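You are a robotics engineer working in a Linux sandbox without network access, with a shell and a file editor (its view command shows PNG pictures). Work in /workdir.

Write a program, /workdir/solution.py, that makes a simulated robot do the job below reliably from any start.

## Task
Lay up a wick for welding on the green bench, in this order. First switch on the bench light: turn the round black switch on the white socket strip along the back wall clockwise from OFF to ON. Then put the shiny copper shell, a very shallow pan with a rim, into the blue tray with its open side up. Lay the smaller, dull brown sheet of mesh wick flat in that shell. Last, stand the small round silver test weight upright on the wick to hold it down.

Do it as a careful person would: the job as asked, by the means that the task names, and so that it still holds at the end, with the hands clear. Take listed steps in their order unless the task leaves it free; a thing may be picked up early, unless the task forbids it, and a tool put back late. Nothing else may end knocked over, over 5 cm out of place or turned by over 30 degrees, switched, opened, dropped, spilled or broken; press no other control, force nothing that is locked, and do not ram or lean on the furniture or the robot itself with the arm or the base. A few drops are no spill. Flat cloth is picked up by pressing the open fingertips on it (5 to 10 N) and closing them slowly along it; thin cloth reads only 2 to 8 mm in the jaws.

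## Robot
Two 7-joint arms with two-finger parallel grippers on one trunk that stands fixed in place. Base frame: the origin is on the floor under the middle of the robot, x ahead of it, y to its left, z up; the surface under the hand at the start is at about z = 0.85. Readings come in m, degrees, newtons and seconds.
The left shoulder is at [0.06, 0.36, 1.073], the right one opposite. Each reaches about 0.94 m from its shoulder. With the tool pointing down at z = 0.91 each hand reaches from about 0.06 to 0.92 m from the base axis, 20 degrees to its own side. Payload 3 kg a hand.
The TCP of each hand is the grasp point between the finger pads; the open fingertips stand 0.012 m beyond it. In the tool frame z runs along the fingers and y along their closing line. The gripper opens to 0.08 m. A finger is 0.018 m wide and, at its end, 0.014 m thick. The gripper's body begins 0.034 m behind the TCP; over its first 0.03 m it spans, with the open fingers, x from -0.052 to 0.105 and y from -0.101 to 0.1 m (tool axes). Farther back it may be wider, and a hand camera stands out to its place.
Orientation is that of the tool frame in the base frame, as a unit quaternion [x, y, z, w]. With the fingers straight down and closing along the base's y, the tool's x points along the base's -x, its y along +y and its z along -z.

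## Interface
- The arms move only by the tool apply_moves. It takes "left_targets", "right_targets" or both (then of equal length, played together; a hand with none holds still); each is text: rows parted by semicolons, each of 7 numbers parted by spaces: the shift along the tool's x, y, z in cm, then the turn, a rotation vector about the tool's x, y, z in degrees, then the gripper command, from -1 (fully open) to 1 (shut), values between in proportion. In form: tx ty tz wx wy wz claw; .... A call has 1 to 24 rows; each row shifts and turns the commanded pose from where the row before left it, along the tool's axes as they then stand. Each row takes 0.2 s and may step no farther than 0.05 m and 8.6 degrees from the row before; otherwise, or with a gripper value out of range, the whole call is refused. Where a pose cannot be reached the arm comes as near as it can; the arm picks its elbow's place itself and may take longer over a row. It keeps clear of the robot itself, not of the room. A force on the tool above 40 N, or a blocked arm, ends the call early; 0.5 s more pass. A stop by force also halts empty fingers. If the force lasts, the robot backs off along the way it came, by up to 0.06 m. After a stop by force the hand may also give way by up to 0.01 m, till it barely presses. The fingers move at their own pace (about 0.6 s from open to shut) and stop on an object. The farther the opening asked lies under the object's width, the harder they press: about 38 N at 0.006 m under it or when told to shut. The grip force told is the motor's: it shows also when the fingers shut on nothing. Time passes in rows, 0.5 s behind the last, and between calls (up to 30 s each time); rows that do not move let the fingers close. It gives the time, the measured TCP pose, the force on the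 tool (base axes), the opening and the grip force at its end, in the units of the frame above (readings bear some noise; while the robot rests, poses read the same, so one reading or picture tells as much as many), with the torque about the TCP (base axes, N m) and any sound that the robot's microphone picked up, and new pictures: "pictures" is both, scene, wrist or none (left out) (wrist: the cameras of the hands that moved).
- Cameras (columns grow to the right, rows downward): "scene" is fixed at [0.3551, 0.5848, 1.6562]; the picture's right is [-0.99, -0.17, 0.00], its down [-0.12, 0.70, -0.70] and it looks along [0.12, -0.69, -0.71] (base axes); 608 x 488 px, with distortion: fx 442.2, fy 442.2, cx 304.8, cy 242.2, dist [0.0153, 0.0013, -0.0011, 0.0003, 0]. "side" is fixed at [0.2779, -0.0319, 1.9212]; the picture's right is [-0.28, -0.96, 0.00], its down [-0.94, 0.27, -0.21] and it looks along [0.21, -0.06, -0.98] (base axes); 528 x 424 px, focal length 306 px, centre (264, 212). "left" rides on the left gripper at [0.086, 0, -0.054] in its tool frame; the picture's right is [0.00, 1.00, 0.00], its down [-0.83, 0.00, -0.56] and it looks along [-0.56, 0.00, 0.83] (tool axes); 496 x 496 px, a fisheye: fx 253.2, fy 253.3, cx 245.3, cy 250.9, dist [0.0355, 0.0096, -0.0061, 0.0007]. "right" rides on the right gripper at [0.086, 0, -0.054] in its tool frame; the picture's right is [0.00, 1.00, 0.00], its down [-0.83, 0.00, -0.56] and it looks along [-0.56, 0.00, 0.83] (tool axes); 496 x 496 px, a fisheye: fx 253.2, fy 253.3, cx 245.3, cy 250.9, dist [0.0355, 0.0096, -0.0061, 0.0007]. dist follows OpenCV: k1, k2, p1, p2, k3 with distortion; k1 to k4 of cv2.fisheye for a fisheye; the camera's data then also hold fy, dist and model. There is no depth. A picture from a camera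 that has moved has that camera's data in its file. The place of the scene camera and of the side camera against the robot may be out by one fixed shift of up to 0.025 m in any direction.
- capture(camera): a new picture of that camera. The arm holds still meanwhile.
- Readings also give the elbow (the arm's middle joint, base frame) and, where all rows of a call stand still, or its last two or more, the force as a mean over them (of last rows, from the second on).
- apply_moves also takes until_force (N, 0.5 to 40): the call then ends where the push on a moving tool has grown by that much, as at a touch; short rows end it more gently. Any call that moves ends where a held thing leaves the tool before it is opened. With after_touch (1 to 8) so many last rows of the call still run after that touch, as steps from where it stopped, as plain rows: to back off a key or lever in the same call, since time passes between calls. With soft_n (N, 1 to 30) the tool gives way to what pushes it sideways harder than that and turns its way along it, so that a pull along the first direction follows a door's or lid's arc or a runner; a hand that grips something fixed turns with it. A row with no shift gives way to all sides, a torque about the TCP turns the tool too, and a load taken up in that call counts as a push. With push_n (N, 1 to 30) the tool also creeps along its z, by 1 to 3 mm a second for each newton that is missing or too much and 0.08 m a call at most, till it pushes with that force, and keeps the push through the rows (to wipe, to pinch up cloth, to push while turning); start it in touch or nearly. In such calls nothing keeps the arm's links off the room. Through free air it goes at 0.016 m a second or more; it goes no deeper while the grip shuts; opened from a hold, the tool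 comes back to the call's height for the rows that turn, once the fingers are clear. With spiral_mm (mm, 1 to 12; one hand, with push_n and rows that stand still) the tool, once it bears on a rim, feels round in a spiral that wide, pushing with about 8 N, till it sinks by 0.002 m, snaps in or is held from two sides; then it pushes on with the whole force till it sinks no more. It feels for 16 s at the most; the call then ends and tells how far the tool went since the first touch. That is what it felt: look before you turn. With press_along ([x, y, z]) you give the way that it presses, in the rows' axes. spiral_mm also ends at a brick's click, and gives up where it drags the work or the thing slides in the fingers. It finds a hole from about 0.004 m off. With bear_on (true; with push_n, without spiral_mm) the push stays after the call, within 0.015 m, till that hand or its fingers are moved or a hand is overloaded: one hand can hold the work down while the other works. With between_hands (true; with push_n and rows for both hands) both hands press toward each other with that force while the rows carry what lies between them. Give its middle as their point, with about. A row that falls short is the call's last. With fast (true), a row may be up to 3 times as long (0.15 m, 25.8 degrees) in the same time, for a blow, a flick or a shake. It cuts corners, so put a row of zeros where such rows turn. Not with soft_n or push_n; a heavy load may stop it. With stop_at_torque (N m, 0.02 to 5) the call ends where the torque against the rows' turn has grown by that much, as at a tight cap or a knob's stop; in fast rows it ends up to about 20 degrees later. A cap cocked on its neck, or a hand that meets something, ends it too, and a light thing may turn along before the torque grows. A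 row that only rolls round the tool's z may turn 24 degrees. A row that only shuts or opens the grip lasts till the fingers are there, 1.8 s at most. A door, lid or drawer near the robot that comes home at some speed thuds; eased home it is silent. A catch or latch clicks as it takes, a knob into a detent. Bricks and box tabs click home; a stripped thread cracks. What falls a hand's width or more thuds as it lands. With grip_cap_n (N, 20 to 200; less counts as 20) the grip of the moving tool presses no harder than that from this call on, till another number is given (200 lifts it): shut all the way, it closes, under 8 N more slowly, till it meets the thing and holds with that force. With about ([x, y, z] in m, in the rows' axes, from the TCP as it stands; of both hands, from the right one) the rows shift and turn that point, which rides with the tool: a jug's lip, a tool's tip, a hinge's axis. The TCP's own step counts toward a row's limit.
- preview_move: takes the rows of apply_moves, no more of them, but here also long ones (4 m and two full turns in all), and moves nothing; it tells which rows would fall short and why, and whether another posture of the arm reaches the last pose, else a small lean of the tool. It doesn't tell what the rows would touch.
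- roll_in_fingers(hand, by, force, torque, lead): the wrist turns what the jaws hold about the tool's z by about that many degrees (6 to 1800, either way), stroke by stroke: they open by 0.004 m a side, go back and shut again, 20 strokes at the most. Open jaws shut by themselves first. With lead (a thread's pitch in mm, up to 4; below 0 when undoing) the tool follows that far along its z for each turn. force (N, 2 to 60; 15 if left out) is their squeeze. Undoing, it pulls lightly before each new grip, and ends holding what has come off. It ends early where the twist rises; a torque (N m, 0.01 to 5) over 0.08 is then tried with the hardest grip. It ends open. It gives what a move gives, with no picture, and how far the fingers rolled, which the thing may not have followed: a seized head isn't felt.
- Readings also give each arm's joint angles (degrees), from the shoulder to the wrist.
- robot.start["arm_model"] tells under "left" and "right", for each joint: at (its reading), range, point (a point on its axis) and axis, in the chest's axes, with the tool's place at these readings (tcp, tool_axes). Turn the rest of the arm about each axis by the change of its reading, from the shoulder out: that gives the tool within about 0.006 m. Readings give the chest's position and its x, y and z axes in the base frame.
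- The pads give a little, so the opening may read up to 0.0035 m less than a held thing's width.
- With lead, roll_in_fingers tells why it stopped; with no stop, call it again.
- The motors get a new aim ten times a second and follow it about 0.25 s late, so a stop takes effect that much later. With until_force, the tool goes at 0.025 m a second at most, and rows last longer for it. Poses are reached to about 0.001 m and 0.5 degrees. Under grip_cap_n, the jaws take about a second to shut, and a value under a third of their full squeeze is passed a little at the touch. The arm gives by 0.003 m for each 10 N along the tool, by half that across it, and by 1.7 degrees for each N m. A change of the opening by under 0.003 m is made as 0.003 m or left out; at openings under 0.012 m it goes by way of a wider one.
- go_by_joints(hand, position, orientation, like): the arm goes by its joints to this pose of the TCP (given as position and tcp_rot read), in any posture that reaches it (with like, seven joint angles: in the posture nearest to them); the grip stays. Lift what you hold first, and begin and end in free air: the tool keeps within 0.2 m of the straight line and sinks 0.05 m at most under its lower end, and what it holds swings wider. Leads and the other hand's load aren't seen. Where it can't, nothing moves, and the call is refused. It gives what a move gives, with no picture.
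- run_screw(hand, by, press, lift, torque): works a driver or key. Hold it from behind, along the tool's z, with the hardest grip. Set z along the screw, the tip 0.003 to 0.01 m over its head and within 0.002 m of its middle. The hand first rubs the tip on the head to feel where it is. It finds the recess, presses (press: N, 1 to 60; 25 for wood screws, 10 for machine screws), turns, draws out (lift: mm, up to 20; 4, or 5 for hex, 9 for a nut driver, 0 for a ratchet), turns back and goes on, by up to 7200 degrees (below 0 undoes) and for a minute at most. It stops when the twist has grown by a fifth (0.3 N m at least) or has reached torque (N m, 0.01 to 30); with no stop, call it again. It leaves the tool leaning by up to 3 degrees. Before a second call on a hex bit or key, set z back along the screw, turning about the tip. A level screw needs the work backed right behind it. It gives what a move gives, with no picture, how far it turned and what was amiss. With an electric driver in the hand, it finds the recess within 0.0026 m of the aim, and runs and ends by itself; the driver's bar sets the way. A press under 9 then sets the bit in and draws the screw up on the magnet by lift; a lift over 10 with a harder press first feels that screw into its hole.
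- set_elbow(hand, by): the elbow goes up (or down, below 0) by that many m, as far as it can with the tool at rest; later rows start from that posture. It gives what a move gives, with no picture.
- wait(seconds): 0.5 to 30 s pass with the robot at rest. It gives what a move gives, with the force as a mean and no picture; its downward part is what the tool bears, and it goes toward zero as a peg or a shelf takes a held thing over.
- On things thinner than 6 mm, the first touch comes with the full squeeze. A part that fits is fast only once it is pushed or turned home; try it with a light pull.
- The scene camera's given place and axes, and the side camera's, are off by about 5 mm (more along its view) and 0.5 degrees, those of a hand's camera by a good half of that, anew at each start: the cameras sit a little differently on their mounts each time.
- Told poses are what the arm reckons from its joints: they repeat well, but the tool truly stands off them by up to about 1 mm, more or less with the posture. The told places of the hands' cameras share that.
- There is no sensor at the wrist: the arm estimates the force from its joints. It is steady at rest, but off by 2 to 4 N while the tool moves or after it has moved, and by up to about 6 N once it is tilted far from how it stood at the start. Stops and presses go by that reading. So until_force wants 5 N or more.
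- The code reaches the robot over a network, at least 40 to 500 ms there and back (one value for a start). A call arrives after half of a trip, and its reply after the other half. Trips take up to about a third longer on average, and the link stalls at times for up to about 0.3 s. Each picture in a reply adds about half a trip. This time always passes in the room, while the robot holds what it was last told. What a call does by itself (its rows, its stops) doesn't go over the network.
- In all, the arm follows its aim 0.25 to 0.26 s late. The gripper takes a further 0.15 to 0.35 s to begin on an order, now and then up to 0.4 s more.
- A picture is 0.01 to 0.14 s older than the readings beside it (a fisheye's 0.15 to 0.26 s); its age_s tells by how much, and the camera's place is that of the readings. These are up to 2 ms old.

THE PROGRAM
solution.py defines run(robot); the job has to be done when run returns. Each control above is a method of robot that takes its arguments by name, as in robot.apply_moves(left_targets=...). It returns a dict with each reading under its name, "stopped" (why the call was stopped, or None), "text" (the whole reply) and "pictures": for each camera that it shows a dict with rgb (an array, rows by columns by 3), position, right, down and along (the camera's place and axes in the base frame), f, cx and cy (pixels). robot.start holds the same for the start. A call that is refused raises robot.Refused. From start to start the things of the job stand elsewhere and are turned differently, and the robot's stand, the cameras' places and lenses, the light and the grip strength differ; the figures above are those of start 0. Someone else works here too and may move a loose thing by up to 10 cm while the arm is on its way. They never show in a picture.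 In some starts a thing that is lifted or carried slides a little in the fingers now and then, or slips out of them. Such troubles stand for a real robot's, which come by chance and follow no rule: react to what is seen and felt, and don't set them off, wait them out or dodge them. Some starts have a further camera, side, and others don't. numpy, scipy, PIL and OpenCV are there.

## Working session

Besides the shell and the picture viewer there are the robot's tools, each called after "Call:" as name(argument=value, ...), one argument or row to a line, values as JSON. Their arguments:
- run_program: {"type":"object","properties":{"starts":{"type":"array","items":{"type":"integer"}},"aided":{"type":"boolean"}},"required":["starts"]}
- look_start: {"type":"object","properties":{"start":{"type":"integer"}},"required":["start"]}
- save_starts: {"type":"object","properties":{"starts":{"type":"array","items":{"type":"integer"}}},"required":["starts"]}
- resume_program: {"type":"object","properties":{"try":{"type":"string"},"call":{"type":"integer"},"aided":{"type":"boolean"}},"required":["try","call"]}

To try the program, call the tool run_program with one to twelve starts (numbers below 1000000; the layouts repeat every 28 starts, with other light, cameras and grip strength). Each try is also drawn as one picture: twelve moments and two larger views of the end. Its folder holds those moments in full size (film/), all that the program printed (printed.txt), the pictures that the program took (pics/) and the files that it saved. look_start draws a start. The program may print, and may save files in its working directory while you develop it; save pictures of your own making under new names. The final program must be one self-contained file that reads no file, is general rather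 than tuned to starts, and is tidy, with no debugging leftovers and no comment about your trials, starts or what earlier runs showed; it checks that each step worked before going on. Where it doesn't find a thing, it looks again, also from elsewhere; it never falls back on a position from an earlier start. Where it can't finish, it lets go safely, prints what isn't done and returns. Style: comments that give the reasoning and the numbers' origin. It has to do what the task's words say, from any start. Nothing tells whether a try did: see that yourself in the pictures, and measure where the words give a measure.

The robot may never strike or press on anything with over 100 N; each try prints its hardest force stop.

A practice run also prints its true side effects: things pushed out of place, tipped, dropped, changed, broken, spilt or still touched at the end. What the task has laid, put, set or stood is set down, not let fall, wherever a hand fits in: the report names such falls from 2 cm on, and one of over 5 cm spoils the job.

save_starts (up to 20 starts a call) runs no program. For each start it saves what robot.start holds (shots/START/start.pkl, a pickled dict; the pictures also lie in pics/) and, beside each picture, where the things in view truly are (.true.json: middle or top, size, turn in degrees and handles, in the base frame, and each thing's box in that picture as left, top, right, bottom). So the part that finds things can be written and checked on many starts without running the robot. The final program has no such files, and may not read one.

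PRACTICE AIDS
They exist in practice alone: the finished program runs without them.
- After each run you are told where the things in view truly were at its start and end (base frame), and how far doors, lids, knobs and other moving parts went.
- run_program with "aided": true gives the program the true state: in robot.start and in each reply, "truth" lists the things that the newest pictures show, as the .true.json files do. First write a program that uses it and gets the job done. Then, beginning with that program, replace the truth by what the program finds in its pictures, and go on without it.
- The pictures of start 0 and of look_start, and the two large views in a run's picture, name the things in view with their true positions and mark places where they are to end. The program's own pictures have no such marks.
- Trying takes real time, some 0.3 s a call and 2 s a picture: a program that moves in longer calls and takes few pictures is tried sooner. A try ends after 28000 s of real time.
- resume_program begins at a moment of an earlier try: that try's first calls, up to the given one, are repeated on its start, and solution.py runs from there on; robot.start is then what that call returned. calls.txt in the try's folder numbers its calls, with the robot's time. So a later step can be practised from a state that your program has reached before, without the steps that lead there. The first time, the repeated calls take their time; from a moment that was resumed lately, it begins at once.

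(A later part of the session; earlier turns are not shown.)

```bash
cd /workdir && cat src/d_things.py
```

```text
# ---------------------------------------------------------------------------------------------- the things, seen

@dataclass(frozen=True, eq=False)
class Thing:
    """A loose thing as a box. `place` is the middle of its underside, `yaw` the heading of its long side."""
    name: str
    colour: str
    length: float
    width: float
    height: float
    brim: float = 0.0  # height of the edge that makes its outline
    corner: float = 0.0  # radius of its upright edges
    place: np.ndarray = None
    yaw: float = 0.0
    pitch: float = 0.0

    @property
    def axes(self):
        return turn("z", self.yaw) @ turn("y", self.pitch)

    def outside(self, points):
        """How far points lie outside its footprint; negative inside."""
        beyond = np.abs((points - self.place) @ self.axes[:, :2]) - [self.length / 2, self.width / 2] + self.corner
        return np.linalg.norm(np.maximum(beyond, 0), axis=-1) + np.minimum(beyond.max(axis=-1), 0) - self.corner

    def distance(self, points):
        """How far points lie beside or above it; negative inside."""
        beside, above = self.outside(points), points[..., 2] - self.place[2] - self.height
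        return np.hypot(np.maximum(beside, 0), np.maximum(above, 0)) + np.minimum(np.maximum(beside, above), 0)

    def outline(self):
        """Points round its underside."""
        along = np.linspace(-1, 1, 9)
        ring = [(a, b, 0) for end in (-1, 1) for t in along for a, b in ((end, t), (t, end))]
        return self.place + (np.array(ring) * [self.length / 2, self.width / 2, 0]) @ self.axes.T


# Shell and wick both range from dark brown to white glare with the light, so their sizes tell them apart.
SHELL = Thing("shell", "copper", 0.090, 0.070, 0.0035, brim=0.0013)
WICK = Thing("wick", "copper", 0.076, 0.056, 0.0013, brim=0.0013)
TRAY = Thing("tray", "blue", 0.220, 0.160, 0.028, brim=0.025)
WEIGHT = Thing("weight", "grey", 0.029, 0.029, 0.044, corner=0.0145)
TRAY_FLOOR = BENCH + 0.004
TRAY_WALL = 0.006
WEIGHT_KNOB_RADIUS = 0.0102
WEIGHT_SHOULDER = 0.027  # height of the bright edge of the weight's body


def box_corners(low, high):
    return np.array(list(itertools.product(*zip(low, high))))


class BenchView(View):
    """A view of the bench, with a map for each colour: 1 where it is, 0 where not, NaN where the hand hides it."""

    def __init__(self, picture, arm):
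        super().__init__(picture, arm.mount_error)
        if arm.tints is None:  # the camera's first view of the bench, from high up, gives its colour cast
            tints, middle = self.tints(), plan_grid((0.3, -0.3), (0.55, 0.2), 0.005, BENCH)
            arm.tints = np.median(tints[GRIPPER_BODY], axis=(0, 1)), np.nanmedian(self.sample(tints, middle), axis=(0, 1))
        grey, mat = arm.tints
        self.red, blue = np.moveaxis(self.tints() - grey, 2, 0)
        self.green = grey[0] - mat[0]  # about 0.33; copper lies about 0.45 to the other side of grey
        white = self.rgb[..., :2].min(axis=2) > 240  # glare on either metal
        maps = {"copper": np.maximum(0.5 + (self.red - 0.03) / 0.3, white),
                "blue": 0.5 + (blue - 0.22) / 0.25,
                "grey": np.maximum(np.minimum(2 + 2.5 * self.red / self.green, 2.5 - 8 * np.maximum(self.red, blue)), white)}
        hidden = self.hidden_by(arm)
        self.maps = {name: np.where(hidden, np.nan, np.clip(m, 0, 1)).astype(np.float32) for name, m in maps.items()}

    def hidden_by(self, arm):
        """The pixels taken up by the fingers, the gripper's body and the black outside the lens's circle."""
        hidden = np.ones(self.rgb.shape[:2], np.uint8)
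        cv2.circle(hidden, np.round(self.centre).astype(int).tolist(), 272, 0, -1)
        gap = arm.width / 2
        parts = [box_corners([-0.010, gap - 0.001, -0.012], [0.011, gap + 0.016, 0.013]),
                 np.vstack([box_corners([-0.011, gap + 0.004, -0.012], [0.012, gap + 0.018, -0.008]),
                            box_corners([-0.011, gap + 0.010, -0.036], [0.015, gap + 0.040, -0.026])])]
        for part, mirror in itertools.product(parts, ([1, 1, 1], [1, -1, 1])):
            pixels = self.project(arm.position + (part * mirror) @ arm.axes.T)
            cv2.fillConvexPoly(hidden, cv2.convexHull(np.round(pixels).astype(np.int32)), 1)
        across = np.linspace(-0.2, 0.2, 41)
        edge = self.project(arm.position + np.outer(across, arm.axes[:, 1]) + arm.axes @ [0.026, 0, -0.035])
        cv2.fillPoly(hidden, [np.round([*edge, (700, 700), (-200, 700)]).astype(np.int32)], 1)
        return hidden > 0

    def hide(self, thing):
        """Counts what a held thing covers as hidden."""
        corners = self.project(np.vstack([thing.outline(), thing.outline() + thing.height * UP]))
        cover = cv2.fillConvexPoly(np.zeros(self.rgb.shape[:2], np.uint8), cv2.convexHull(corners.astype(np.int32)), 1)
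        for values in self.maps.values():
            values[cv2.dilate(cover, disc(5)) > 0] = np.nan


def plan_grid(low, high, step, height):
    x, y = np.meshgrid(np.arange(low[0], high[0], step), np.arange(low[1], high[1], step))
    return np.stack([x, y, np.full_like(x, height)], axis=-1)


def band(depth, inner, outer):
    """Template that answers 1 to a colour that fills `inner` inside an outline and none of `outer` outside it."""
    inside, outside = (-inner[1] < depth) & (depth < -inner[0]), (outer[0] < depth) & (depth < outer[1])
    return (inside / inside.sum() - outside / outside.sum()).astype(np.float32)


def search_outline(view, kind, low, high, foot, allowed):
    """The pose between the corners `low` and `high` that fits a flat box best, with its score of up to 1."""
    step = 0.002 if kind.length < 0.1 else 0.004
    reach = np.hypot(kind.length, kind.width) / 2 + 5 * step
    grid = plan_grid(np.subtract(low, reach), np.add(high, reach), step, foot + 0.7 * kind.brim)
    seen = np.nan_to_num(view.sample(view.maps[kind.colour], grid), nan=0.5)
    span = np.arange(-int(reach / step), int(reach / step) + 1) * step
    x, y = np.meshgrid(span, span)
    barred = ~allowed(grid)
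    best, best_score = None, -np.inf
    for yaw in range(0, 180, 5):
        cos, sin = np.cos(np.radians(yaw)), np.sin(np.radians(yaw))
        depth = np.maximum(abs(x * cos + y * sin) - kind.length / 2, abs(y * cos - x * sin) - kind.width / 2) / step
        score = cv2.filter2D(seen, -1, band(depth, (0.5, 3), (1, 3.5)), borderType=cv2.BORDER_REPLICATE) - barred
        cell = np.unravel_index(score.argmax(), score.shape)
        if score[cell] > best_score:
            best, best_score = replace(kind, place=np.append(grid[cell][:2], foot), yaw=float(yaw)), score[cell]
    return best, best_score


def fit_outline(view, guess, slack, in_air=False):
    """Fits a flat box to its colour's edges, which may be `slack` off. Gives it and the share of each side seen.

    The sides come in the order +x, -x, +y, -y of the box. A thing `in_air` gets its height and pitch too.
    """
    half = np.array([guess.length, guess.width, 0]) / 2
    normals = np.repeat([[1.0, 0, 0], [-1, 0, 0], [0, 1, 0], [0, -1, 0]], 20, axis=0)
    tangents = np.cross(UP, normals)
    spots = normals * half + tangents * (half - 0.008) * np.tile(np.linspace(-1, 1, 20), 4)[:, None]  # not the corners
    pixel = 1000 * np.linalg.norm(guess.place - view.origin) / view.focal[0]  # its size there, in mm
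    # How firmly x, y, z (mm), yaw and pitch are held to the guess. Even on the ground the height may give a
    # little, since from close by the box's size tells its distance better than the camera's told place does.
    stiffness = np.array([0.05, 0.05, 0.1, 0.05, 0.1] if in_air else [0.05, 0.05, 3 * pixel, 0.05, 20])

    def posed(change):
        return replace(guess, place=guess.place + change[:3] / 1000, yaw=guess.yaw + change[3], pitch=guess.pitch + change[4])

    thing, change = guess, np.zeros(5)
    for reach in (slack, slack / 2, slack / 3):
        outward = normals @ thing.axes.T
        # A wall that faces the camera ends the outline at its foot, any other at its top.
        faces_camera = np.sum((view.origin - thing.place - spots @ thing.axes.T) * outward, axis=1) > 0
        rim = spots + np.outer(~faces_camera, UP * thing.brim)
        offsets = np.linspace(-reach, reach, 41)
        probes = (thing.place + rim @ thing.axes.T)[:, None] + offsets[:, None] * outward[:, None]
        level = view.sample(view.maps[thing.colour], probes) - 0.5
        falls = (level[:, :-1] > 0) & (level[:, 1:] <= 0)
        found = np.flatnonzero(falls.any(axis=1))
        if len(found) < 12:
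            return guess, np.zeros(4)
        index = np.where(falls, np.abs(offsets[:-1]), np.inf).argmin(axis=1)[found]
        share = level[found, index] / (level[found, index] - level[found, index + 1])
        sights = probes[found, index] + share[:, None] * (probes[found, index + 1] - probes[found, index]) - view.origin

        def misses(change):  # between each line of sight and its side; the colours bleed out by half a pixel
            trial = posed(change)
            across = np.cross(sights, tangents[found] @ trial.axes.T)
            gaps = np.sum((trial.place + rim[found] @ trial.axes.T - view.origin) * across, axis=1)
            return 1000 * gaps / np.linalg.norm(across, axis=1) + pixel / 2

        change = least_squares(lambda c: np.append(np.arcsinh(2 * misses(c) / pixel) * pixel / 2, stiffness * c), change).x
        thing = posed(change)
    agree = found[np.abs(misses(change)) < 0.5 + 1.2 * pixel]
    if not in_air:
        _say(f"          dz {change[2]:.1f} px {pixel:.2f}")
        thing = posed(change * [1, 1, 0, 1, 0])
    return thing, np.bincount(agree // 20, minlength=4) / 20


def search_weight(view, kind, low, high, foot, allowed):
    """The likeliest place of the upright weight, with its score of up to 1.

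    Its sides mirror whatever it stands on. Only the top of its knob and its shoulder look grey.
    """
    step = 0.001
    span = np.arange(-22, 23) * step
    radius = np.hypot(*np.meshgrid(span, span))
    layers = np.dstack([view.red / view.green / 0.6, np.log(view.rgb.mean(axis=2) + 8) / 0.45]).astype(np.float32)
    score = 0
    for height, edge, inner, outer, share in ((kind.height, WEIGHT_KNOB_RADIUS, (0.5, 11), (5.5, 10), 0.6),
                                              (WEIGHT_SHOULDER, kind.width / 2, (0.5, 4), (0.5, 4.5), 0.4)):
        grid = plan_grid(np.subtract(low, 0.03), np.add(high, 0.03), step, foot + height)
        # Glare makes the mat look grey too, so a spot also has to stand out from the 7 cm around it.
        odd = 0
        for layer in cv2.split(np.nan_to_num(view.sample(layers, grid))):
            coded = np.clip(60 + 14 * layer, 0, 255).astype(np.uint8)
            odd = np.hypot(odd, (coded.astype(np.float32) - cv2.medianBlur(coded, 71)) / 14)
        seen = np.nan_to_num(view.sample(view.maps["grey"], grid) * np.minimum(odd, 1), nan=0.2)
        score += share * cv2.filter2D(seen, -1, band((radius - edge) / step, inner, outer))
    score -= ~allowed(grid)
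    cell = np.unravel_index(score.argmax(), score.shape)
    return replace(kind, place=np.append(grid[cell][:2], foot)), score[cell]
```

```bash
cd /workdir && cat src/e_arm.py src/f_switch.py
```

```text
# ---------------------------------------------------------------------------------------------- the arms

class Arm:
    """One arm with its gripper and wrist camera."""

    def __init__(self, robot, side):
        self.robot, self.side = robot, side
        self.sign = 1 if side == "right" else -1  # the left arm's joints count as the mirror image
        self.shoulder = np.array(robot.start["chest position"]) + [0.06, -0.36 * self.sign, 0]
        self.opening, self.holding = OPEN, None  # the opening asked for, and the thing meant to be in the jaws
        self.mount_error, self.pad_pictures = np.zeros(3), []
        self.tints = None
        self.read(robot.start)
        self.calibrate(robot.start["pictures"][side])

    def read(self, reply):
        self.position = np.array(reply[self.side + "_position"])
        self.axes = Rotation.from_quat(reply[self.side + "_tcp_rot"]).as_matrix()
        self.width = reply[self.side + "_gripper_width"]
        return reply

    def calibrate(self, picture):
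        """The camera sits up to 8 mm off its told place. The first pictures with open jaws tell how.

        They are averaged, so that the pads stand out even if one has something black behind it.
        """
        if self.width > OPEN - 0.0005 and len(self.pad_pictures) < 10:
            view = View(picture)
            self.pad_pictures.append(view.lightness())
            self.mount_error = view.find_mount_error(np.mean(self.pad_pictures, axis=0))

    def picture(self):
        """A picture after a still row: pictures are 0.2 s old, and the arm must have been at rest by then."""
        picture = self.play([[0] * 6], pictures="wrist")["pictures"][self.side]
        self.calibrate(picture)
        return picture

    def view(self):
        picture = self.picture()
        return View(picture, self.mount_error)

    def bench_view(self):
        return BenchView(self.picture(), self)

    def bearing(self, place):
        return np.degrees(np.arctan2(place[1] - self.shoulder[1], place[0] - self.shoulder[0]))

    def reach(self, place):
        return np.linalg.norm(place[:2] - self.shoulder[:2])

    def unwind(self, yaw, place):
        """Of the equal headings of the downward hand, the one in the middle turn of the last joint's range."""
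        middle = self.bearing(place) + 45 * self.sign
        return middle + wrap(yaw - middle)

    def strain(self, place, yaw):
        """How awkward a downward pose is, from 0 to about 1; infinite where the arm can't take it."""
        twist = self.sign * (self.unwind(yaw, place) - self.bearing(place))
        if not (0.17 < self.reach(place) < 0.79 and -103 < twist < 193):  # the last joint spans -119 to 209
            return np.inf
        return abs(twist) / 300 + (abs(self.reach(place) - 0.47) / 0.4) ** 2

    @property
    def yaw(self):
        return self.unwind(np.degrees(np.arctan2(-self.axes[0, 1], self.axes[1, 1])), self.position)

    def play(self, rows, **options):
        """Plays rows of shift (m) and turn (degrees), 24 to a call, until they end or a call is stopped."""
        claw = 1 - 2 * self.opening / OPEN
        lines = [" ".join(f"{value:.4f}" for value in (*np.multiply(row[:3], 100), *row[3:], claw)) for row in rows]
        for first in range(0, len(lines), 24):
            options[self.side + "_targets"] = "; ".join(lines[first:first + 24])
            reply = self.read(self.robot.apply_moves(**options))
            if reply["stopped"]:
                break
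        return reply

    def glide(self, position, axes=None, step=0.03, **options):
        """Moves the TCP along a straight line, by `step` a row."""
        shift = np.asarray(position) - self.position
        spin = Rotation.from_matrix(self.axes.T @ (self.axes if axes is None else axes)).as_rotvec(degrees=True)
        count = int(max(np.linalg.norm(shift) / step, np.linalg.norm(spin) / 8)) + 1
        frames = self.axes @ Rotation.from_rotvec(np.outer(np.arange(count) / count, spin), degrees=True).as_matrix()
        return self.play([[*shift @ frame / count, *spin / count] for frame in frames], **options)

    def jump(self, position, axes, like):
        """Goes through free air by the joints, ending in the posture nearest to `like`."""
        try:
            reply = self.robot.go_by_joints(hand=self.side, position=np.asarray(position, float).tolist(),
                                            orientation=Rotation.from_matrix(axes).as_quat().tolist(),
                                            like=np.asarray(like, float).tolist())
        except self.robot.Refused as refusal:
            raise Trouble(f"the {self.side} arm can't get there: {refusal}") from None
        if self.read(reply)["stopped"]:
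            raise Trouble(f"the {self.side} arm was stopped: {reply['stopped']}")

    def hover(self, place, yaw, height=1.12):
        """Comes over a place, fingers down and elbow up, high above the welder's box."""
        bearing = self.sign * self.bearing(place)
        like = [bearing, -20, 0, 130, 0, 70, bearing - self.sign * self.unwind(yaw, place)]
        self.jump([place[0], place[1], height], stance(yaw), like)

    def park(self):
        self.hover(self.shoulder + [0.3, -0.04 * self.sign, 0], 0, 1.22)

    def go(self, pose, step=0.03, **options):
        """Glides to a downward pose (x, y, z, yaw) and makes sure that it got there."""
        if np.linalg.norm(self.position - pose[:3]) < 0.0007 and abs(wrap(self.yaw - pose[3])) < 0.6:
            return
        for _ in range(2):
            reply = self.glide(pose[:3], stance(pose[3]), step, **options)
            if self.holding and not self.holds():
                raise Trouble(f"the {self.holding.name} slipped out of the fingers")
            if not reply["stopped"] and np.linalg.norm(self.position - pose[:3]) < 0.003:
                return
        raise Trouble(f"the {self.side} hand didn't get where it was sent: {reply['stopped']}")

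    def at_height(self, height):
        """The pose straight above or below the hand."""
        return np.array([*self.position[:2], height, self.yaw])

    def touch_down(self, height):
        """Lowers the TCP gently till something bears it, at about `height`. Gives how much higher that was."""
        target, axes = np.append(self.position[:2], height - 0.004), stance(self.yaw)
        for _ in range(2):  # a stop that comes early may be the force estimate's noise
            if not self.glide(target, axes, step=0.0007, until_force=5)["stopped"] or self.position[2] < height + 0.0015:
                break
        return self.position[2] - height

    def open(self, width=OPEN):
        self.opening, self.holding = min(width, OPEN), None
        self.play([[0] * 6])

    def shut(self, width, force):
        """Squeezes something of that width. On nothing, the jaws end plainly narrower."""
        self.opening = max(width - 0.012, 0)
        self.play([[0] * 6], grip_cap_n=force)

    def holds(self):
        return -0.004 < self.width - self.holding.width < 0.002  # the pads give by up to 3.5 mm


# ---------------------------------------------------------------------------------------------- the switch, turned

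# How each hand comes at the knob: pitch, yaw, roll, and a posture in which the wrist passes 2 cm or more
# from the welder's box. The left wrist can only make the quarter turn with its camera on top.
KNOB_STANCES = {"left": (12, -10, 180, [38, 72, -52, 48, -35, -10, -93]),
                "right": (20, -6, 0, [50, 82, -75, 50, 50, 15, 25])}
CAMERA_IN_TOOL = np.array([0.086, 0.0, -0.054])


def inspect_knob(arm, foot, offset):
    """Reads the knob with the camera at `offset` from its foot, looking from under the fingers."""
    *_, roll, like = KNOB_STANCES[arm.side]
    axes = stance(-6, 25)
    arm.jump(foot + offset - axes @ CAMERA_IN_TOOL, axes, [*like[:6], like[6] + roll])
    return read_knob(arm.view(), foot)


def measure_knob(arm, foot):
    """The knob's foot on the strip and its pointer's slant, from three close views."""
    pointers = []
    for offset in ([-0.26, 0, 0.07], [-0.19, 0.06, 0.02], [-0.17, 0, 0]):
        ((origin, sight), pointer), slant = inspect_knob(arm, foot, offset)
        pointers.append(pointer)
        if len(pointers) == 3:  # the pointer gives the depth, the view along the axis gives the middle
            point, miss = crossing(pointers)
            if miss > 0.002:
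                raise Trouble("the views of the pointer don't agree")
            foot = point + [KNOB_FRONT, 0, 0]
        foot = origin + sight * (foot[0] - KNOB_BODY - origin[0]) / sight[0] + [KNOB_BODY, 0, 0]
    return foot, slant


def turn_knob(arm, foot, slant):
    """Grips the knob's bar, 9 mm thick, and turns it from `slant` clockwise to its stop at ON."""
    pitch, yaw, roll, like = KNOB_STANCES[arm.side]
    forward = stance(yaw, pitch)[:, 2]
    grip = foot + [0.008 - KNOB_FRONT, 0, 0] - TIP * forward  # fingertips 8 mm down the bar, 6 short of the body

    def stand_off(back, up, twist):
        arm.jump(grip - back * forward + up * UP, stance(yaw, pitch, roll + twist),
                 [*like[:6], like[6] + arm.sign * twist])

    arm.open(0.026)
    stand_off(0.06, 0.04, slant)
    stand_off(0.02, 0, slant)
    arm.glide(grip, stance(yaw, pitch, roll + slant), step=0.002, until_force=8)
    try:
        if (grip - arm.position) @ forward > 0.006:
            raise Trouble("the fingers didn't get over the knob's bar")
        arm.shut(0.009, 20)
        if not 0.005 < arm.width < 0.014:
            raise Trouble("the jaws didn't close on the knob's bar")
        sweep = 49 - slant  # 4 degrees past ON make up for the give of pads and wrist
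        arm.play([[0, 0, 0, 0, 0, sweep / 24]] * 24, stop_at_torque=0.9)
    finally:
        arm.open(0.026)
        arm.glide(arm.position - 0.015 * forward + 0.003 * UP, step=0.005)
        arm.glide(arm.position - 0.02 * forward + 0.04 * UP, step=0.01)
        stand_off(0.07, 0.06, 0)


def switch_on(arms):
    """Finds the light switch and turns it on. Gives its foot on the strip."""
    views = []
    for x, y, z in ((0.55, 0.17, 1.25), (0.60, 0.24, 1.20), (0.48, 0.14, 1.30)):
        for arm in arms:
            arm.jump([x, -arm.sign * y, z], stance(arm.sign * 12, 50), [20, -10, 10, 120, 0, 35, 20])
            views.append(arm.view())
        for foot in find_knobs(views)[:2]:
            # The left arm keeps farther from the welder, so it does the work wherever it reaches.
            arm, other = arms if np.linalg.norm(foot - arms[0].shoulder) < 0.968 else arms[::-1]
            other.park()
            try:
                for _ in range(3):
                    foot, slant = measure_knob(arm, foot)
                    if slant < 35:
                        turn_knob(arm, foot, slant)
                        _, slant = inspect_knob(arm, foot, [-0.17, 0, 0])
                    if slant > 35:
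                        return foot
            except Trouble as trouble:
                print("At the switch:", trouble)
            finally:
                arm.open()
                arm.jump([0.55, -arm.sign * 0.2, 1.25], stance(0, 70), [20, -10, 10, 120, 0, 55, 20])
    raise Trouble("the light switch could not be turned on")
```

```bash
cd /workdir && cat src/g_bench.py src/h_job.py
```

```text
# ---------------------------------------------------------------------------------------------- the bench

# The spot welder is bolted to the bench, so it stands in a fixed place from the light switch:
# name, x from, x to, y from, y to (all from the switch's foot), height above the bench.
WELDER = [("box", -0.381, -0.138, -0.311, -0.089, 0.157), ("power knob", -0.410, -0.380, -0.220, -0.180, 0.080),
          ("feet", -0.381, -0.138, -0.335, -0.062, 0.005), ("base plate", -0.390, -0.140, -0.520, -0.340, 0.050),
          ("head", -0.340, -0.140, -0.500, -0.380, 0.280), ("lever", -0.290, -0.230, -0.510, -0.460, 0.450)]
MAT_LOW, MAT_HIGH = np.array([-0.718, -0.60]), np.array([-0.22, 0.32])  # front and left edge, and as far as is searched
ROOMY = 0.012  # more room than this is worth no detour
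CARRY = BENCH + TRAY.height + 0.012  # a carried thing's underside passes this high, just over the tray's rim


def hand_points(width):
    """Points on the underside of the gripper, in tool axes, with the jaws at `width`."""
    profile = np.array([(0, TIP), (0.014, TIP), (0.016, -0.008), (0.040, -0.032)])  # outwards and up along a finger
    profile = np.vstack([np.linspace(a, b, 6) for a, b in zip(profile, profile[1:])])
    fingers = [(x, side * (width / 2 + out), z) for x in (-0.010, 0.010) for side in (-1, 1) for out, z in profile]
    body = [(x, y, -0.034) for x in np.linspace(-0.03, 0.03, 5) for y in np.linspace(-0.101, 0.101, 15)]
    camera = [(x, y, -0.034) for x in (-0.052, 0.045, 0.06, 0.075, 0.09, 0.105) for y in (-0.02, 0, 0.02)]
    return np.array(fingers + body + camera)


class Bench:
    """What stands where on the bench, as last seen."""

    def __init__(self, switch):
        self.low, self.high = switch[:2] + MAT_LOW, switch[:2] + MAT_HIGH
        self.welder = [Thing(name, "", x1 - x0, y1 - y0, height,
                             place=np.array([switch[0] + (x0 + x1) / 2, switch[1] + (y0 + y1) / 2, BENCH]))
                       for name, x0, x1, y0, y1, height in WELDER]
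        self.things = {}

    def on_mat(self, points):
        inside = np.all((self.low < points[..., :2]) & (points[..., :2] < self.high), axis=-1)
        return inside & np.all([part.outside(points) > 0.012 for part in self.welder], axis=0)

    def obstacles(self, *apart):
        """Everything but the named things, with the tray as its four walls."""
        found = self.welder + [thing for name, thing in self.things.items() if name not in (*apart, "tray")]
        tray = self.things["tray"]
        for side in (-1, 1):
            found += [replace(tray, length=TRAY_WALL, place=tray.place + tray.axes[:, 0] * side * (tray.length - TRAY_WALL) / 2),
                      replace(tray, width=TRAY_WALL, place=tray.place + tray.axes[:, 1] * side * (tray.width - TRAY_WALL) / 2)]
        return found

    def room(self, poses, points, *apart):
        """The least room that tool points have in any of these downward poses (x, y, z, yaw)."""
        poses = np.atleast_2d(poses)
        cloud = poses[:, None, :3] + points @ (turn("z", poses[:, 3]) @ stance(0)).transpose(0, 2, 1)
        # The welder is known to a few millimetres only, and its knob must not be brushed.
        return min(thing.distance(cloud).min() - 0.005 * (thing in self.welder) for thing in self.obstacles(*apart))

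    def ground(self, thing):
        """The height of what a thing would lie on at its place."""
        tray, shell = self.things.get("tray"), self.things.get("shell")
        if tray is None or thing.name == "tray" or tray.outside(thing.place) > 0:
            return BENCH
        if shell is None or thing.name == "shell" or shell.outside(thing.place) > 0:
            return TRAY_FLOOR
        return TRAY_FLOOR + SHELL.height + WICK.height * (thing.name == "weight")

    def find(self, view, kind, near=None, foot=BENCH):
        """Searches a view for a thing, within 12 cm of `near` or all over the mat. Gives it, or None, and its score."""
        low, high = (self.low, self.high) if near is None else (near[:2] - 0.12, near[:2] + 0.12)
        search = search_weight if kind is WEIGHT else search_outline
        thing, score = search(view, kind, low, high, foot, self.on_mat)
        if self.ground(thing) != foot:
            thing, score = search(view, kind, thing.place[:2] - 0.02, thing.place[:2] + 0.02, self.ground(thing), self.on_mat)
        if kind is WEIGHT:  # with its knob hidden, its shoulder could pass for that
            shown = not np.isnan(view.sample(view.maps["grey"], thing.outline()[None] + [0, 0, 0.06])).all()
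            return (thing if score > 0.5 and shown else None), score
        thing, sides = fit_outline(view, thing, 0.018 if kind is TRAY else 0.006)
        # A wick's outline fits two sides of the shell, so a true find needs a third.
        return (thing if score > 0.68 and np.sort(sides)[1] > 0.3 else None), score

    def update(self, view, kind):
        """Looks for a known thing about where it was. Tells whether it was seen."""
        place = self.things[kind.name].place
        thing, _ = self.find(view, kind, place, place[2])
        if thing:
            self.things[kind.name] = thing
        return thing is not None

    def survey(self, arms, kinds):
        """Finds these things anew from high up, looking from more places for as long as one is missing."""
        missing = list(kinds)
        for x, y, height, yaw in ((0.38, 0.20, 1.12, 0), (0.33, 0.33, 1.10, 25), (0.47, 0.17, 1.10, -15), (0.40, 0.27, 1.22, 50)):
            views = []
            for arm in arms:
                arm.hover([x, -arm.sign * y], arm.sign * yaw, height)
                views.append(arm.bench_view())
            for kind in list(missing):
                found = [(score, thing) for thing, score in (self.find(view, kind) for view in views) if thing]
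                if found:
                    self.things[kind.name] = max(found, key=lambda item: item[0])[1]
                    missing.remove(kind)
            if not missing:
                return
        raise Trouble("not found: " + ", ".join(kind.name for kind in missing))

    def route(self, start, end, points, *apart):
        """Level poses from `start` to `end` that keep clear; the hand turns at a place on the way."""
        stops = [start[:3], end[:3], *plan_grid(self.low + 0.06, self.high, 0.06, start[2]).reshape(-1, 3)]
        stops.sort(key=lambda stop: np.linalg.norm(stop - start[:3]) + np.linalg.norm(stop - end[:3]))
        best, best_room = None, 0.002
        for stop in stops[:40]:
            corners = np.array([start, [*stop, start[3]], [*stop, (start[3] + end[3]) / 2], [*stop, end[3]], end])
            poses = np.vstack([np.linspace(a, b, 2 + int(np.abs((b - a) / [0.015, 0.015, 0.015, 9]).max()))
                               for a, b in zip(corners, corners[1:])])
            room = min(self.room(poses, points, *apart), 0.01)
            if room > best_room + 0.001:
                best, best_room = corners, room
            if best_room > 0.009:
                break
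        if best is None:
            raise Trouble("no clear way across the bench")
        return best


# ---------------------------------------------------------------------------------------------- the job

JAWS = {"shell": OPEN, "wick": 0.070, "weight": 0.056}  # the opening that each thing is approached with
SQUEEZE = {"shell": 20, "wick": 20, "weight": 40}  # N; the thin parts get the lightest grip there is
GRIP_HEIGHT = {"shell": TIP, "wick": TIP, "weight": 0.020}  # the TCP above the thing's underside
KINDS = {kind.name: kind for kind in (TRAY, SHELL, WICK, WEIGHT)}


def raised(pose, by):
    return pose + [0, 0, by, 0]


class Job:
    def __init__(self, arms, bench):
        self.arms, self.bench = arms, bench
        self.failed = []  # arm and heading of grips that went wrong, so that another is tried next

    # -- taking

    def best_grip(self, thing):
        """The best way to grip a thing, as the room round the gripper, the arm and the pose."""
        if thing.name == "weight":
            yaws, shifts = range(0, 360, 15), [0]
        else:  # across the short side; off the middle if something is in the way
            yaws, shifts = (thing.yaw, thing.yaw + 180), (0, -0.01, 0.01, -0.02, 0.02)
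        points, tray, ways = hand_points(JAWS[thing.name]), self.bench.things["tray"], []
        for yaw, shift in itertools.product(yaws, shifts):
            pose = np.append(thing.place + shift * thing.axes[:, 0] + GRIP_HEIGHT[thing.name] * UP, yaw)
            room = min(self.bench.room(pose, points, thing.name), ROOMY)
            for arm in self.arms:
                strain = arm.strain(pose, yaw) + 20 * max(arm.reach(tray.place) - 0.72, 0)
                strain += sum(arm is other and abs(wrap(yaw - tried)) < 30 for other, tried in self.failed)
                ways.append((0.002 * strain + 0.15 * abs(shift) - room, room, arm, pose))
        price, *way = min(ways, key=lambda way: way[0])
        return way if price < np.inf else (-np.inf, None, None)

    def rise(self):
        for arm in self.arms:
            if arm.position[2] < 1.09:
                arm.glide([*arm.position[:2], 1.10])

    def come_over(self, arm, pose, width):
        """Brings the hand 10 cm over a pose, and the other one out of the way."""
        if arm.position[2] > 1.05 or np.linalg.norm(arm.position[:2] - pose[:2]) > 0.02 or abs(wrap(arm.yaw - pose[3])) > 20:
            self.rise()
            self.arms[arm is self.arms[0]].park()
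            arm.hover(pose, pose[3])
        arm.opening = width
        arm.go(raised(pose, 0.10))

    def take(self, kind):
        """Grips a thing, following it if it is moved meanwhile. Gives the arm that holds it."""
        for _ in range(6):
            thing = self.bench.things[kind.name]
            room, arm, pose = self.best_grip(thing)
            if room < 0.003 and kind is not WEIGHT:
                self.drag_clear(thing)
            elif room < 0:
                raise Trouble(f"there is no room to get at the {kind.name}")
            elif self.close_in(arm, thing, pose):
                arm.shut(kind.width, SQUEEZE[kind.name])
                arm.holding = kind
                if arm.holds():
                    return arm
                self.failed.append((arm, arm.yaw))
                raise Trouble(f"the jaws closed to {arm.width * 1000:.0f} mm, not on the {kind.name}")
        raise Trouble(f"the {kind.name} couldn't be got between the fingers")

    def close_in(self, arm, thing, pose):
        """Comes down round a thing in stages, looking at each. False if the grip has to be planned anew."""
        bench, kind = self.bench, KINDS[thing.name]
        self.come_over(arm, pose, JAWS[kind.name])
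        for height, allowance in ((0.04, 0.015), (0.008, 0.005), (0, 0.005), (None, 0.003)):
            if height == 0.008 and kind is WEIGHT:
                continue
            view = arm.bench_view()
            if height == 0.04:  # from up here, the neighbours are in view too
                for other in {TRAY, WEIGHT} - {kind}:
                    bench.update(view, other)
            seen = bench.update(view, kind)
            before, thing = thing, bench.things[kind.name]
            turned = wrap(thing.yaw - before.yaw, 180)
            pose = np.append(thing.place + turn("z", turned) @ (pose[:3] - before.place), pose[3] + turned)
            if (not seen or np.linalg.norm(thing.place - before.place) > allowance or abs(turned) > 6
                    or bench.room(pose, hand_points(JAWS[kind.name]), kind.name) < 0):
                arm.go(arm.at_height(pose[2] + 0.10))
                if seen or bench.update(arm.bench_view(), kind):
                    return False
                raise Trouble(f"the {kind.name} isn't where it was seen")
            if height is None:
                return True
            arm.go(raised(pose, arm.position[2] - pose[2]))
            if height == 0.04:
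                arm.go(raised(pose, height))
            elif height or kind is WEIGHT:
                arm.go(raised(pose, height), step=0.01, until_force=8)
            elif abs(arm.touch_down(pose[2])) > 0.0025:  # thin things are gripped with the tips on the ground
                raise Trouble(f"the fingertips didn't reach the ground beside the {kind.name}")

    def drag_clear(self, thing):
        """Slides a flat thing under the fingertips to where the gripper has room round it."""
        bench, kind, width = self.bench, KINDS[thing.name], 0.012
        others = bench.obstacles(kind.name)
        pulls = []
        for length, heading in itertools.product((0.03, 0.05, 0.07, 0.09), range(0, 360, 30)):
            pull = turn("z", heading)[:, 0] * length
            way = [replace(thing, place=thing.place + pull * share) for share in (0.25, 0.5, 0.75, 1)]
            rim = np.vstack([step.outline() for step in way])
            if bench.on_mat(way[-1].outline()).all() and min(other.outside(rim).min() for other in others) > 0.002:
                if self.best_grip(way[-1])[0] >= ROOMY:
                    pulls.append(pull)
            if len(pulls) >= 3:
                break
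        points, ways = hand_points(width), []
        for pull, yaw, x, y in itertools.product(pulls, range(0, 360, 15), (-0.02, 0, 0.02), (-0.015, 0, 0.015)):
            start = np.append(thing.place + thing.axes @ [x, y, thing.height + TIP], yaw)
            if thing.outside(start[:3] + np.outer([-0.013, 0.013], stance(yaw)[:, 1])).max() < -0.009:  # both tips on it
                room = min(bench.room(np.linspace(start, start + [*pull, 0], 4), points, kind.name), ROOMY)
                ways += [(room - 0.05 * np.hypot(x, y) - 0.02 * np.linalg.norm(pull) - 0.002 * arm.strain(start, yaw),
                          room, arm, start, pull) for arm in self.arms]
        _, room, arm, start, pull = max(ways, key=lambda way: way[0], default=(0,) * 5)
        if room < 0.002:
            raise Trouble(f"there is no room to get at the {kind.name}")
        self.come_over(arm, start, width)
        if not bench.update(arm.bench_view(), kind) or np.linalg.norm(bench.things[kind.name].place - thing.place) > 0.004:
            return
        arm.go(raised(start, 0.006), step=0.01, until_force=8)
        arm.touch_down(start[2])
        arm.glide(arm.position + pull, step=0.006, push_n=7)
        arm.glide(arm.position + 0.10 * UP)
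        bench.update(arm.bench_view(), kind)

    # -- carrying and setting down

    def in_hand(self, arm, view, load, fully=True):
        """Measures how a held thing lies in the jaws. `load` is that thing as expected, in the level hand's axes."""
        if not arm.holds():
            raise Trouble(f"the {load.name} slipped out of the fingers")
        frame = turn("z", arm.yaw)
        thing = replace(load, place=arm.position + frame @ load.place, yaw=arm.yaw + load.yaw)
        if load.name != "weight":  # it stands on a wide wick, where a few millimetres don't matter
            thing, sides = fit_outline(view, thing, 0.008, in_air=fully)
            if min(sides[:2].max(), *sides[2:]) < 0.25:
                raise Trouble(f"the {load.name} isn't lying in the jaws as it should")
        view.hide(thing)
        return replace(thing, place=(thing.place - arm.position) @ frame, yaw=thing.yaw - arm.yaw)

    def goals(self, kind):
        """Places and headings for a thing, each with a price."""
        things = self.bench.things
        tray = things["tray"]
        if kind is SHELL:  # square to the tray, near its middle
            return [(tray.place + tray.axes @ [x, y, TRAY_FLOOR - BENCH], tray.yaw + yaw, 0.05 * np.hypot(x, y))
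                    for x in (0, -0.02, 0.02, -0.04, 0.04) for y in (0, -0.012, 0.012) for yaw in range(0, 360, 90)]
        shell = things["shell"]
        height = shell.height + WICK.height * (kind is WEIGHT)
        return [(shell.place + height * UP, shell.yaw + yaw, 0) for yaw in range(0, 360, 180 if kind is WICK else 15)]

    def setting_pose(self, arm, load):
        """The pose in which the held thing stands where it belongs."""
        points, ways = hand_points(JAWS[load.name]), []
        for place, heading, price in self.goals(KINDS[load.name]):
            yaw = heading - load.yaw
            position = place - turn("z", yaw) @ load.place
            pose = np.append(position, arm.unwind(yaw, position))
            room = self.bench.room(pose, np.vstack([points, load.outline() @ stance(0)]), "shell", "wick", load.name)
            # The hand comes to this place twice more, so it is worth some way to keep far from the welder.
            welder = min(min(part.outside(position) for part in self.bench.welder[:2]), 0.15)
            price += 0.002 * arm.strain(position, yaw) + 0.00003 * abs(pose[3] - arm.yaw) - 0.1 * welder
            if room > 0.002 and price < np.inf:
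                ways.append((price - min(room, ROOMY), pose))
        if not ways:
            raise Trouble(f"there is no room to set the {load.name} down")
        return min(ways, key=lambda way: way[0])[1]

    def stand_back(self, arm, pose, points, *apart):
        """The pose up to 6 cm behind this one from which the camera looks straight down past the fingers."""
        for back in (0.06, 0.045, 0.03, 0.015, 0):
            behind = pose - np.append(back * stance(pose[3])[:, 0], 0)
            if self.bench.room(np.linspace(pose, behind, 4), points, *apart) > 0.008 and arm.strain(behind, pose[3]) < np.inf:
                break
        return behind

    def carry(self, arm, load, pose, stop_short):
        """Carries the held thing level, round whatever is in the way, till it is over `pose` or just short of it."""
        start = arm.at_height(CARRY - load.place[2])
        end = raised(pose, start[2] - pose[2])
        points = np.vstack([hand_points(arm.width), load.outline() @ stance(0)])
        if stop_short:
            end = self.stand_back(arm, end, points, load.name)
        for corner in self.bench.route(start, end, points, load.name):
            arm.go(corner, step=0.02)

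    def put(self, arm, kind):
        """Carries the gripped thing to its place, sets it down there and lets go."""
        bench, thing = self.bench, self.bench.things[kind.name]
        along = ((thing.place - arm.position) @ turn("z", arm.yaw))[0]  # the jaws have centred and squared it
        load = replace(kind, place=np.array([along * (kind is not WEIGHT), 0, -GRIP_HEIGHT[kind.name]]))
        arm.go(arm.at_height(CARRY - load.place[2]), step=0.01)
        load = self.in_hand(arm, arm.bench_view(), load)
        base = TRAY if kind is SHELL else SHELL
        for _ in range(4):
            self.carry(arm, load, self.setting_pose(arm, load), stop_short=True)
            view, before = arm.bench_view(), bench.things[base.name]
            load = self.in_hand(arm, view, load)
            if base is TRAY:
                bench.update(view, TRAY)
                if not self.still_there(view, TRAY):
                    raise Trouble("the tray isn't where it was seen")
            elif not bench.update(view, base):
                raise Trouble(f"the {base.name} isn't where it was seen")
            if np.linalg.norm(bench.things[base.name].place - before.place) > 0.015:
                continue
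            pose = self.setting_pose(arm, load)
            self.carry(arm, load, pose, stop_short=False)
            arm.go(raised(pose, 0.012), step=0.01, until_force=8)
            view = arm.bench_view()
            slid = self.in_hand(arm, view, load, fully=False).place - load.place
            print("slid", (slid * 1000).round(1))
            if np.linalg.norm(slid) < 0.0015 and self.still_there(view, base):
                break
        else:
            raise Trouble(f"the {kind.name} couldn't be brought over its place")
        arm.go(raised(pose, 0.004), step=0.005, until_force=8)
        early = arm.touch_down(pose[2])
        print("touch", kind.name, round(early * 1000, 1), (load.place * 1000).round(1), round(load.yaw, 1), round(load.pitch, 1))
        if not arm.holds():
            raise Trouble(f"the {kind.name} slipped out of the fingers")
        bench.things[kind.name] = replace(kind, yaw=arm.yaw + load.yaw, place=np.append(
            (arm.position + turn("z", arm.yaw) @ load.place)[:2], pose[2] + load.place[2]))
        arm.open(kind.width + 0.010)
        arm.glide(arm.position + 0.02 * UP, step=0.005)
        arm.opening = OPEN
        arm.go(arm.at_height(BENCH + 0.085))

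    def still_there(self, view, kind):
        """Whether what the hand leaves in view of the tray or the shell lies where it was."""
        known = self.bench.things[kind.name]
        thing, sides = fit_outline(view, known, 0.012 if kind is TRAY else 0.006)
        return np.sort(sides)[2] > 0.1 and np.linalg.norm(thing.place - known.place) < (0.01 if kind is TRAY else 0.003)

    def let_go(self):
        """Sets down whatever is still held, straight under the hand, and lifts the hands clear."""
        for arm in self.arms:
            if arm.holding and arm.holds():
                arm.touch_down(BENCH + TIP)
            if arm.holding:
                arm.open(arm.width + 0.02)
        self.rise()
        for arm in self.arms:
            arm.open()

    def move(self, kind):
        self.failed = []
        for attempt in range(2):
            try:
                if attempt:
                    self.bench.survey(self.arms, [TRAY, kind])
                arm = self.take(kind)
                self.put(arm, kind)
                arm.go(self.stand_back(arm, arm.at_height(arm.position[2]), hand_points(OPEN)))
                view = arm.bench_view()
                self.bench.update(view, TRAY)
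                self.bench.update(view, SHELL)
                if kind is WEIGHT:
                    self.bench.update(view, WEIGHT)
                return
            except Trouble as trouble:
                print(f"With the {kind.name}:", trouble)
                self.let_go()
        raise Trouble(f"the {kind.name} could not be placed")


def run(robot):
    arms = [Arm(robot, "left"), Arm(robot, "right")]
    try:
        bench = Bench(switch_on(arms))
        bench.survey(arms, KINDS.values())
        job = Job(arms, bench)
        for kind in (SHELL, WICK, WEIGHT):
            job.move(kind)
        job.rise()
    except Trouble as trouble:
        print("Not done:", trouble)
```

```bash
cd /workdir && cat src/c_knob.py; cat src/z_dbg.py dev/wrap.py dev/build.sh dev/off.py dev/why.sh dev/tr.sh dev/held.py; ls; ls runs 2>/dev/null | head -50
```

```text
# ---------------------------------------------------------------------------------------------- the switch, seen

KNOB_RADIUS = 0.0175
KNOB_FRONT = 0.026  # the bar of the knob stands this far proud of the socket strip
KNOB_BODY = 0.010  # and its round body, whose outline is seen, this far on average


def knob_candidates(view):
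    """Lines of sight to round black spots on a bright ground, each with its angular radius and roundness."""
    grey = cv2.GaussianBlur(view.rgb.mean(axis=2), (0, 0), 0.7)
    ground = cv2.morphologyEx(grey, cv2.MORPH_CLOSE, disc(17))
    dark = (grey < 0.45 * ground) & (ground > 0.4 * np.percentile(grey, 98))
    found = []
    for outline in cv2.findContours(dark.astype(np.uint8), cv2.RETR_EXTERNAL, cv2.CHAIN_APPROX_NONE)[0]:
        middle, radius = cv2.minEnclosingCircle(outline)
        roundness = cv2.contourArea(cv2.convexHull(outline)) / (np.pi * radius ** 2 + 1e-9)
        if radius > 4 and roundness > 0.55:  # the black plug on the strip hangs together with its cord
            found.append(((view.origin, view.ray(np.array(middle))), radius / view.focal[0], roundness))
    return found


def find_knobs(views):
    """Places on the back wall where two views agree on a spot of the knob's size, the roundest first."""
    found = []
    for first, second in itertools.combinations([knob_candidates(view) for view in views], 2):
        for pair in itertools.product(first, second):
            point, miss = crossing([line for line, _, _ in pair])
            radii = [angle * np.linalg.norm(point - line[0]) for line, angle, _ in pair]
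            on_wall = 0.75 < point[0] < 1.15 and abs(point[1]) < 0.45 and 0.1 < point[2] - BENCH < 0.35
            if on_wall and miss < 0.006 and all(0.75 < radius / KNOB_RADIUS < 1.4 for radius in radii):
                found.append((sum(roundness for _, _, roundness in pair), point + [KNOB_BODY, 0, 0]))
    return [point for _, point in sorted(found, key=lambda item: -item[0])]


def read_knob(view, foot):
    """Reads a close view of the knob whose foot on the strip is about at `foot`.

    Gives the lines of sight to the middle of its body and to its white pointer, and the pointer's slant:
    about -45 at OFF (up and left), +45 at ON.
    """
    step, half = 0.0004, 110
    span = np.arange(-half, half + 1) * step
    right, down = np.meshgrid(span, span)
    wall = foot + np.stack([np.full_like(right, -KNOB_BODY), -right, -down], axis=-1)
    grey = view.sample(view.rgb, wall).mean(axis=2)
    dark = cv2.morphologyEx((grey < 0.45 * np.percentile(grey, 80)).astype(np.uint8), cv2.MORPH_OPEN, disc(5))
    outlines = cv2.findContours(dark, cv2.RETR_EXTERNAL, cv2.CHAIN_APPROX_NONE)[0]
    shape = np.zeros_like(dark)
    if outlines:  # the pointer cuts a notch into the outline, which the hull closes
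        cv2.fillConvexPoly(shape, cv2.convexHull(max(outlines, key=cv2.contourArea)), 1)
    body = cv2.morphologyEx(shape, cv2.MORPH_OPEN, disc(0.85 * KNOB_RADIUS / step))
    if not 0.7 < body.sum() * step ** 2 / (np.pi * KNOB_RADIUS ** 2) < 1.5:
        raise Trouble("no round knob in the close view")
    marks = cv2.morphologyEx(grey, cv2.MORPH_TOPHAT, disc(8)) * shape
    labels, count = ndimage.label(marks > 0.5 * marks.max())
    best = None
    for label in range(1, count + 1):
        mark = marks * (labels == label)
        spread = np.cov([right.ravel(), -down.ravel()], aweights=mark.ravel(), bias=True)
        variances, directions = np.linalg.eigh(spread)
        width, length = np.sqrt(12 * np.abs(variances))
        if 0.008 < length < 0.017 and 0.0015 < width < 0.005 and (best is None or mark.sum() > best[0].sum()):
            best = mark, wrap(np.degrees(np.arctan2(*directions[:, 1])), 180)
    if best is None:
        raise Trouble("no pointer on the knob")
    sights = [np.average(wall.reshape(-1, 3), axis=0, weights=w.ravel()) - view.origin for w in (body, best[0])]
    return [(view.origin, sight / np.linalg.norm(sight)) for sight in sights], best[1]



_NM={'shell':'clean shell','wick':'mesh wick','tray':'wick tray','weight':'test weight'}
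def _err(t):
    tt=T(_NM[t.name])
    return '' if not tt else f"err {((t.place[:2]-tt['centre'][:2])*1000).round(1)} z{(t.place[2]-tt['foot_top_z'][0])*1000:.1f} y{wrap(t.yaw-tt['yaw'],180):.1f} tilt{tt['tilt']}" if 'foot_top_z' in tt else '?'
_find=Bench.find
def _f(self,view,kind,near=None,foot=BENCH):
    t,s=_find(self,view,kind,near,foot); _say(f'      find {kind.name} {s:.2f}',*((t.place,round(t.yaw,1),_err(t)) if t else ())); return t,s
Bench.find=_f
_fit=fit_outline
def fit_outline(view,thing,slack,in_air=False):
    t,s=_fit(view,thing,slack,in_air); _say(f'        fit {t.name} air{int(in_air)} {s} pitch {t.pitch:.1f}',_err(t)); return t,s

# ------------------------------------------------------------------ dev wrapper
import pickle as _pk, time as _time
np.set_printoptions(precision=4,suppress=True,linewidth=200)
_TR={}; _LOG=[]; _VERB=True
_OUT=None
def _say(*a):
    global _OUT
    _OUT=_OUT or open('trace.txt','w'); _print(*a,file=_OUT,flush=True)
import builtins; _print=builtins.print
def print(*a):
    if a[0] not in ('slid','touch'): _print(*a)
    _say('>>',*a)
def T(name): return _TR.get(name,{})
class _Proxy:
    def __init__(s,r):
        s._r=r; s.Refused=r.Refused; s.start=s._note('start',{},r.start)
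    def _note(s,n,kw,rep):
        for t in rep.get('truth',[]) or []:
            if 'centre' in t: _TR[t['name']]=t
        d={k:v for k,v in rep.items() if k not in('pictures','arm_model')}; d['pics']=list(rep.get('pictures') or {}); d['call']=n; d['kw']=kw; d['known']=dict(_TR); _LOG.append(d)
        if _VERB and n not in('capture','start','preview_move'):
            h=kw.get('hand') or ('left' if 'left_targets' in kw else 'right')
            extra=[l[:90] for l in rep['text'].split('\n') if l and not l.startswith(('stops so far','left_','right_','chest','clock','left joints','right joints'))]
            _say(f"  [{len(_LOG)-1}] {rep['clock']:.0f} {n[:5]} {h[0]} {np.array(rep[h+'_position'])} F{np.round(rep[h+'_ft_force']).astype(int)} w{rep[h+'_gripper_width']:.4f} q{np.round(rep[h+'_joint angles']).astype(int)}",*extra)
        return {k:v for k,v in rep.items() if k!='truth'}
    def __getattr__(s,n):
        f=getattr(s._r,n)
        return lambda **kw: s._note(n,kw,f(**kw))
_run=run
def run(robot):
    try: _run(_Proxy(robot))
    finally: _pk.dump(_LOG,open('log.pkl','wb'))
cd /workdir; cat src/[a-y]_*.py $1 dev/wrap.py > solution.py; cat src/[a-y]_*.py > dev/prog.py
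import sys; sys.path.insert(0,'/workdir/dev')
import numpy as np, cv2
import prog as P
P._say=lambda *a:None
from log import pics
from mont import mont
np.set_printoptions(precision=4,suppress=True,linewidth=200)
NM={'shell':'clean shell','wick':'mesh wick','tray':'wick tray','weight':'test weight'}
class FA(P.Arm):
    def __init__(s,side):
        s.side=side; s.mount_error=np.zeros(3); s.pad_pictures=[]; s.tints=None
def views(run,only=None):
    A={s:FA(s) for s in('left','right')}
    for side,e,p in pics(run):
        a=A[side]; a.read(e)
        for k in('position','right','down','along'): p[k]=np.array(p[k])
        a.calibrate(p)
        if e['i']>0 and a.axes[2,2]<-0.3 and (a.tints is not None or a.axes[2,2]<-0.99):
            if a.tints is None or only is None or e['i'] in only:
                v=P.BenchView(p,a); v.file=p['file']
                if only is None or e['i'] in only: yield e,a,v
def true(e,name):
    t=e['known'].get(NM[name])
    k={'shell':P.SHELL,'wick':P.WICK,'tray':P.TRAY,'weight':P.WEIGHT}[name]
    return P.replace(k,place=np.array([*t['centre'][:2],t['foot_top_z'][0]]),yaw=t['yaw'])
def draw(v,things,zoom=3,box=None,img=None):
    im=cv2.resize(np.uint8(v.rgb if img is None else img),None,fx=zoom,fy=zoom,interpolation=cv2.INTER_CUBIC)
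    for t,c in things:
        for h in(0,t.height):
            for q in v.project(t.outline()+h*P.UP): cv2.circle(im,tuple(np.round((q+.5)*zoom-.5).astype(int)),1,c,-1)
    if box: im=im[box[1]*zoom:box[3]*zoom,box[0]*zoom:box[2]*zoom]
    return im
# why.sh run pattern nlines
n=$(grep -n "$2" /workdir/runs/$1/trace.txt | head -1 | cut -d: -f1); head -$n /workdir/runs/$1/trace.txt | tail -$3 | sed -E 's/ q\[[^]]*\]//; s/^ +//; s/ +/ /g; s/ tilt0$//; s/pitch 0.0 //' | cut -c1-140 | awk '/^dz/{printf "%s | ",$0; next}{print}'
# tr.sh run from to : compact trace between call numbers
awk -v a=$2 -v b=$3 '/^  \[[0-9]+\]/{n=substr($1,2,length($1)-2)+0} n>=a&&n<=b' /workdir/runs/$1/trace.txt | sed -E 's/ q\[[^]]*\]//; s/^ +//; s/ +/ /g; s/ tilt0$//; s/pitch 0.0 //' | cut -c1-150 | awk '/^dz/{printf "%s | ",$0; next}{print}'
import sys,pickle,numpy as np
from scipy.spatial.transform import Rotation as R
np.set_printoptions(precision=1,suppress=True,linewidth=200)
for run in sys.argv[1:]:
    L=pickle.load(open('/workdir/runs/'+run+'/log.pkl','rb')); print('==',run)
    for i,e in enumerate(L):
        if e['call']!='apply_moves': continue
        h='left' if 'left_targets' in e['kw'] else 'right'
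        w=e[h+'_gripper_width']; f=e[h+'_gripper_force']; p=np.array(e[h+'_position'])
        if 'left the tool' in str(e['stopped']): print(i,round(e['clock']),'LEFT',w,[l for l in e['text'].split('\n') if 'sound' in l or 'heard' in l or 'thud' in l])
        if f<10 or p[2]>1 or not e['pics']: continue
        M=R.from_quat(e[h+'_tcp_rot']).as_matrix()
        for t in e.get('truth',[]):
            if 'centre' in t and t['name'] in('clean shell','mesh wick','test weight') and np.linalg.norm(np.array(t['centre'])-p)<0.035 and abs(t['size'][1]-w)<0.006:
                print(i,round(e['clock']),h,t['name'],'w',w,'f',f,(np.array(t['centre'])-p)@M*1000,'tilt',t['tilt'],'z',p[2])
dev
pics
runs
shots
solution.py
src
start0
003_start2
004_start2
005_start2
006_start7
007_start7
008_start7
009_start0
009_start2
009_start21
009_start6
010_start0
010_start10
011_start0
011_start1
011_start10
012_start11
012_start12
012_start2
012_start3
012_start4
012_start5
012_start8
012_start9
013_start3
014_start4
```

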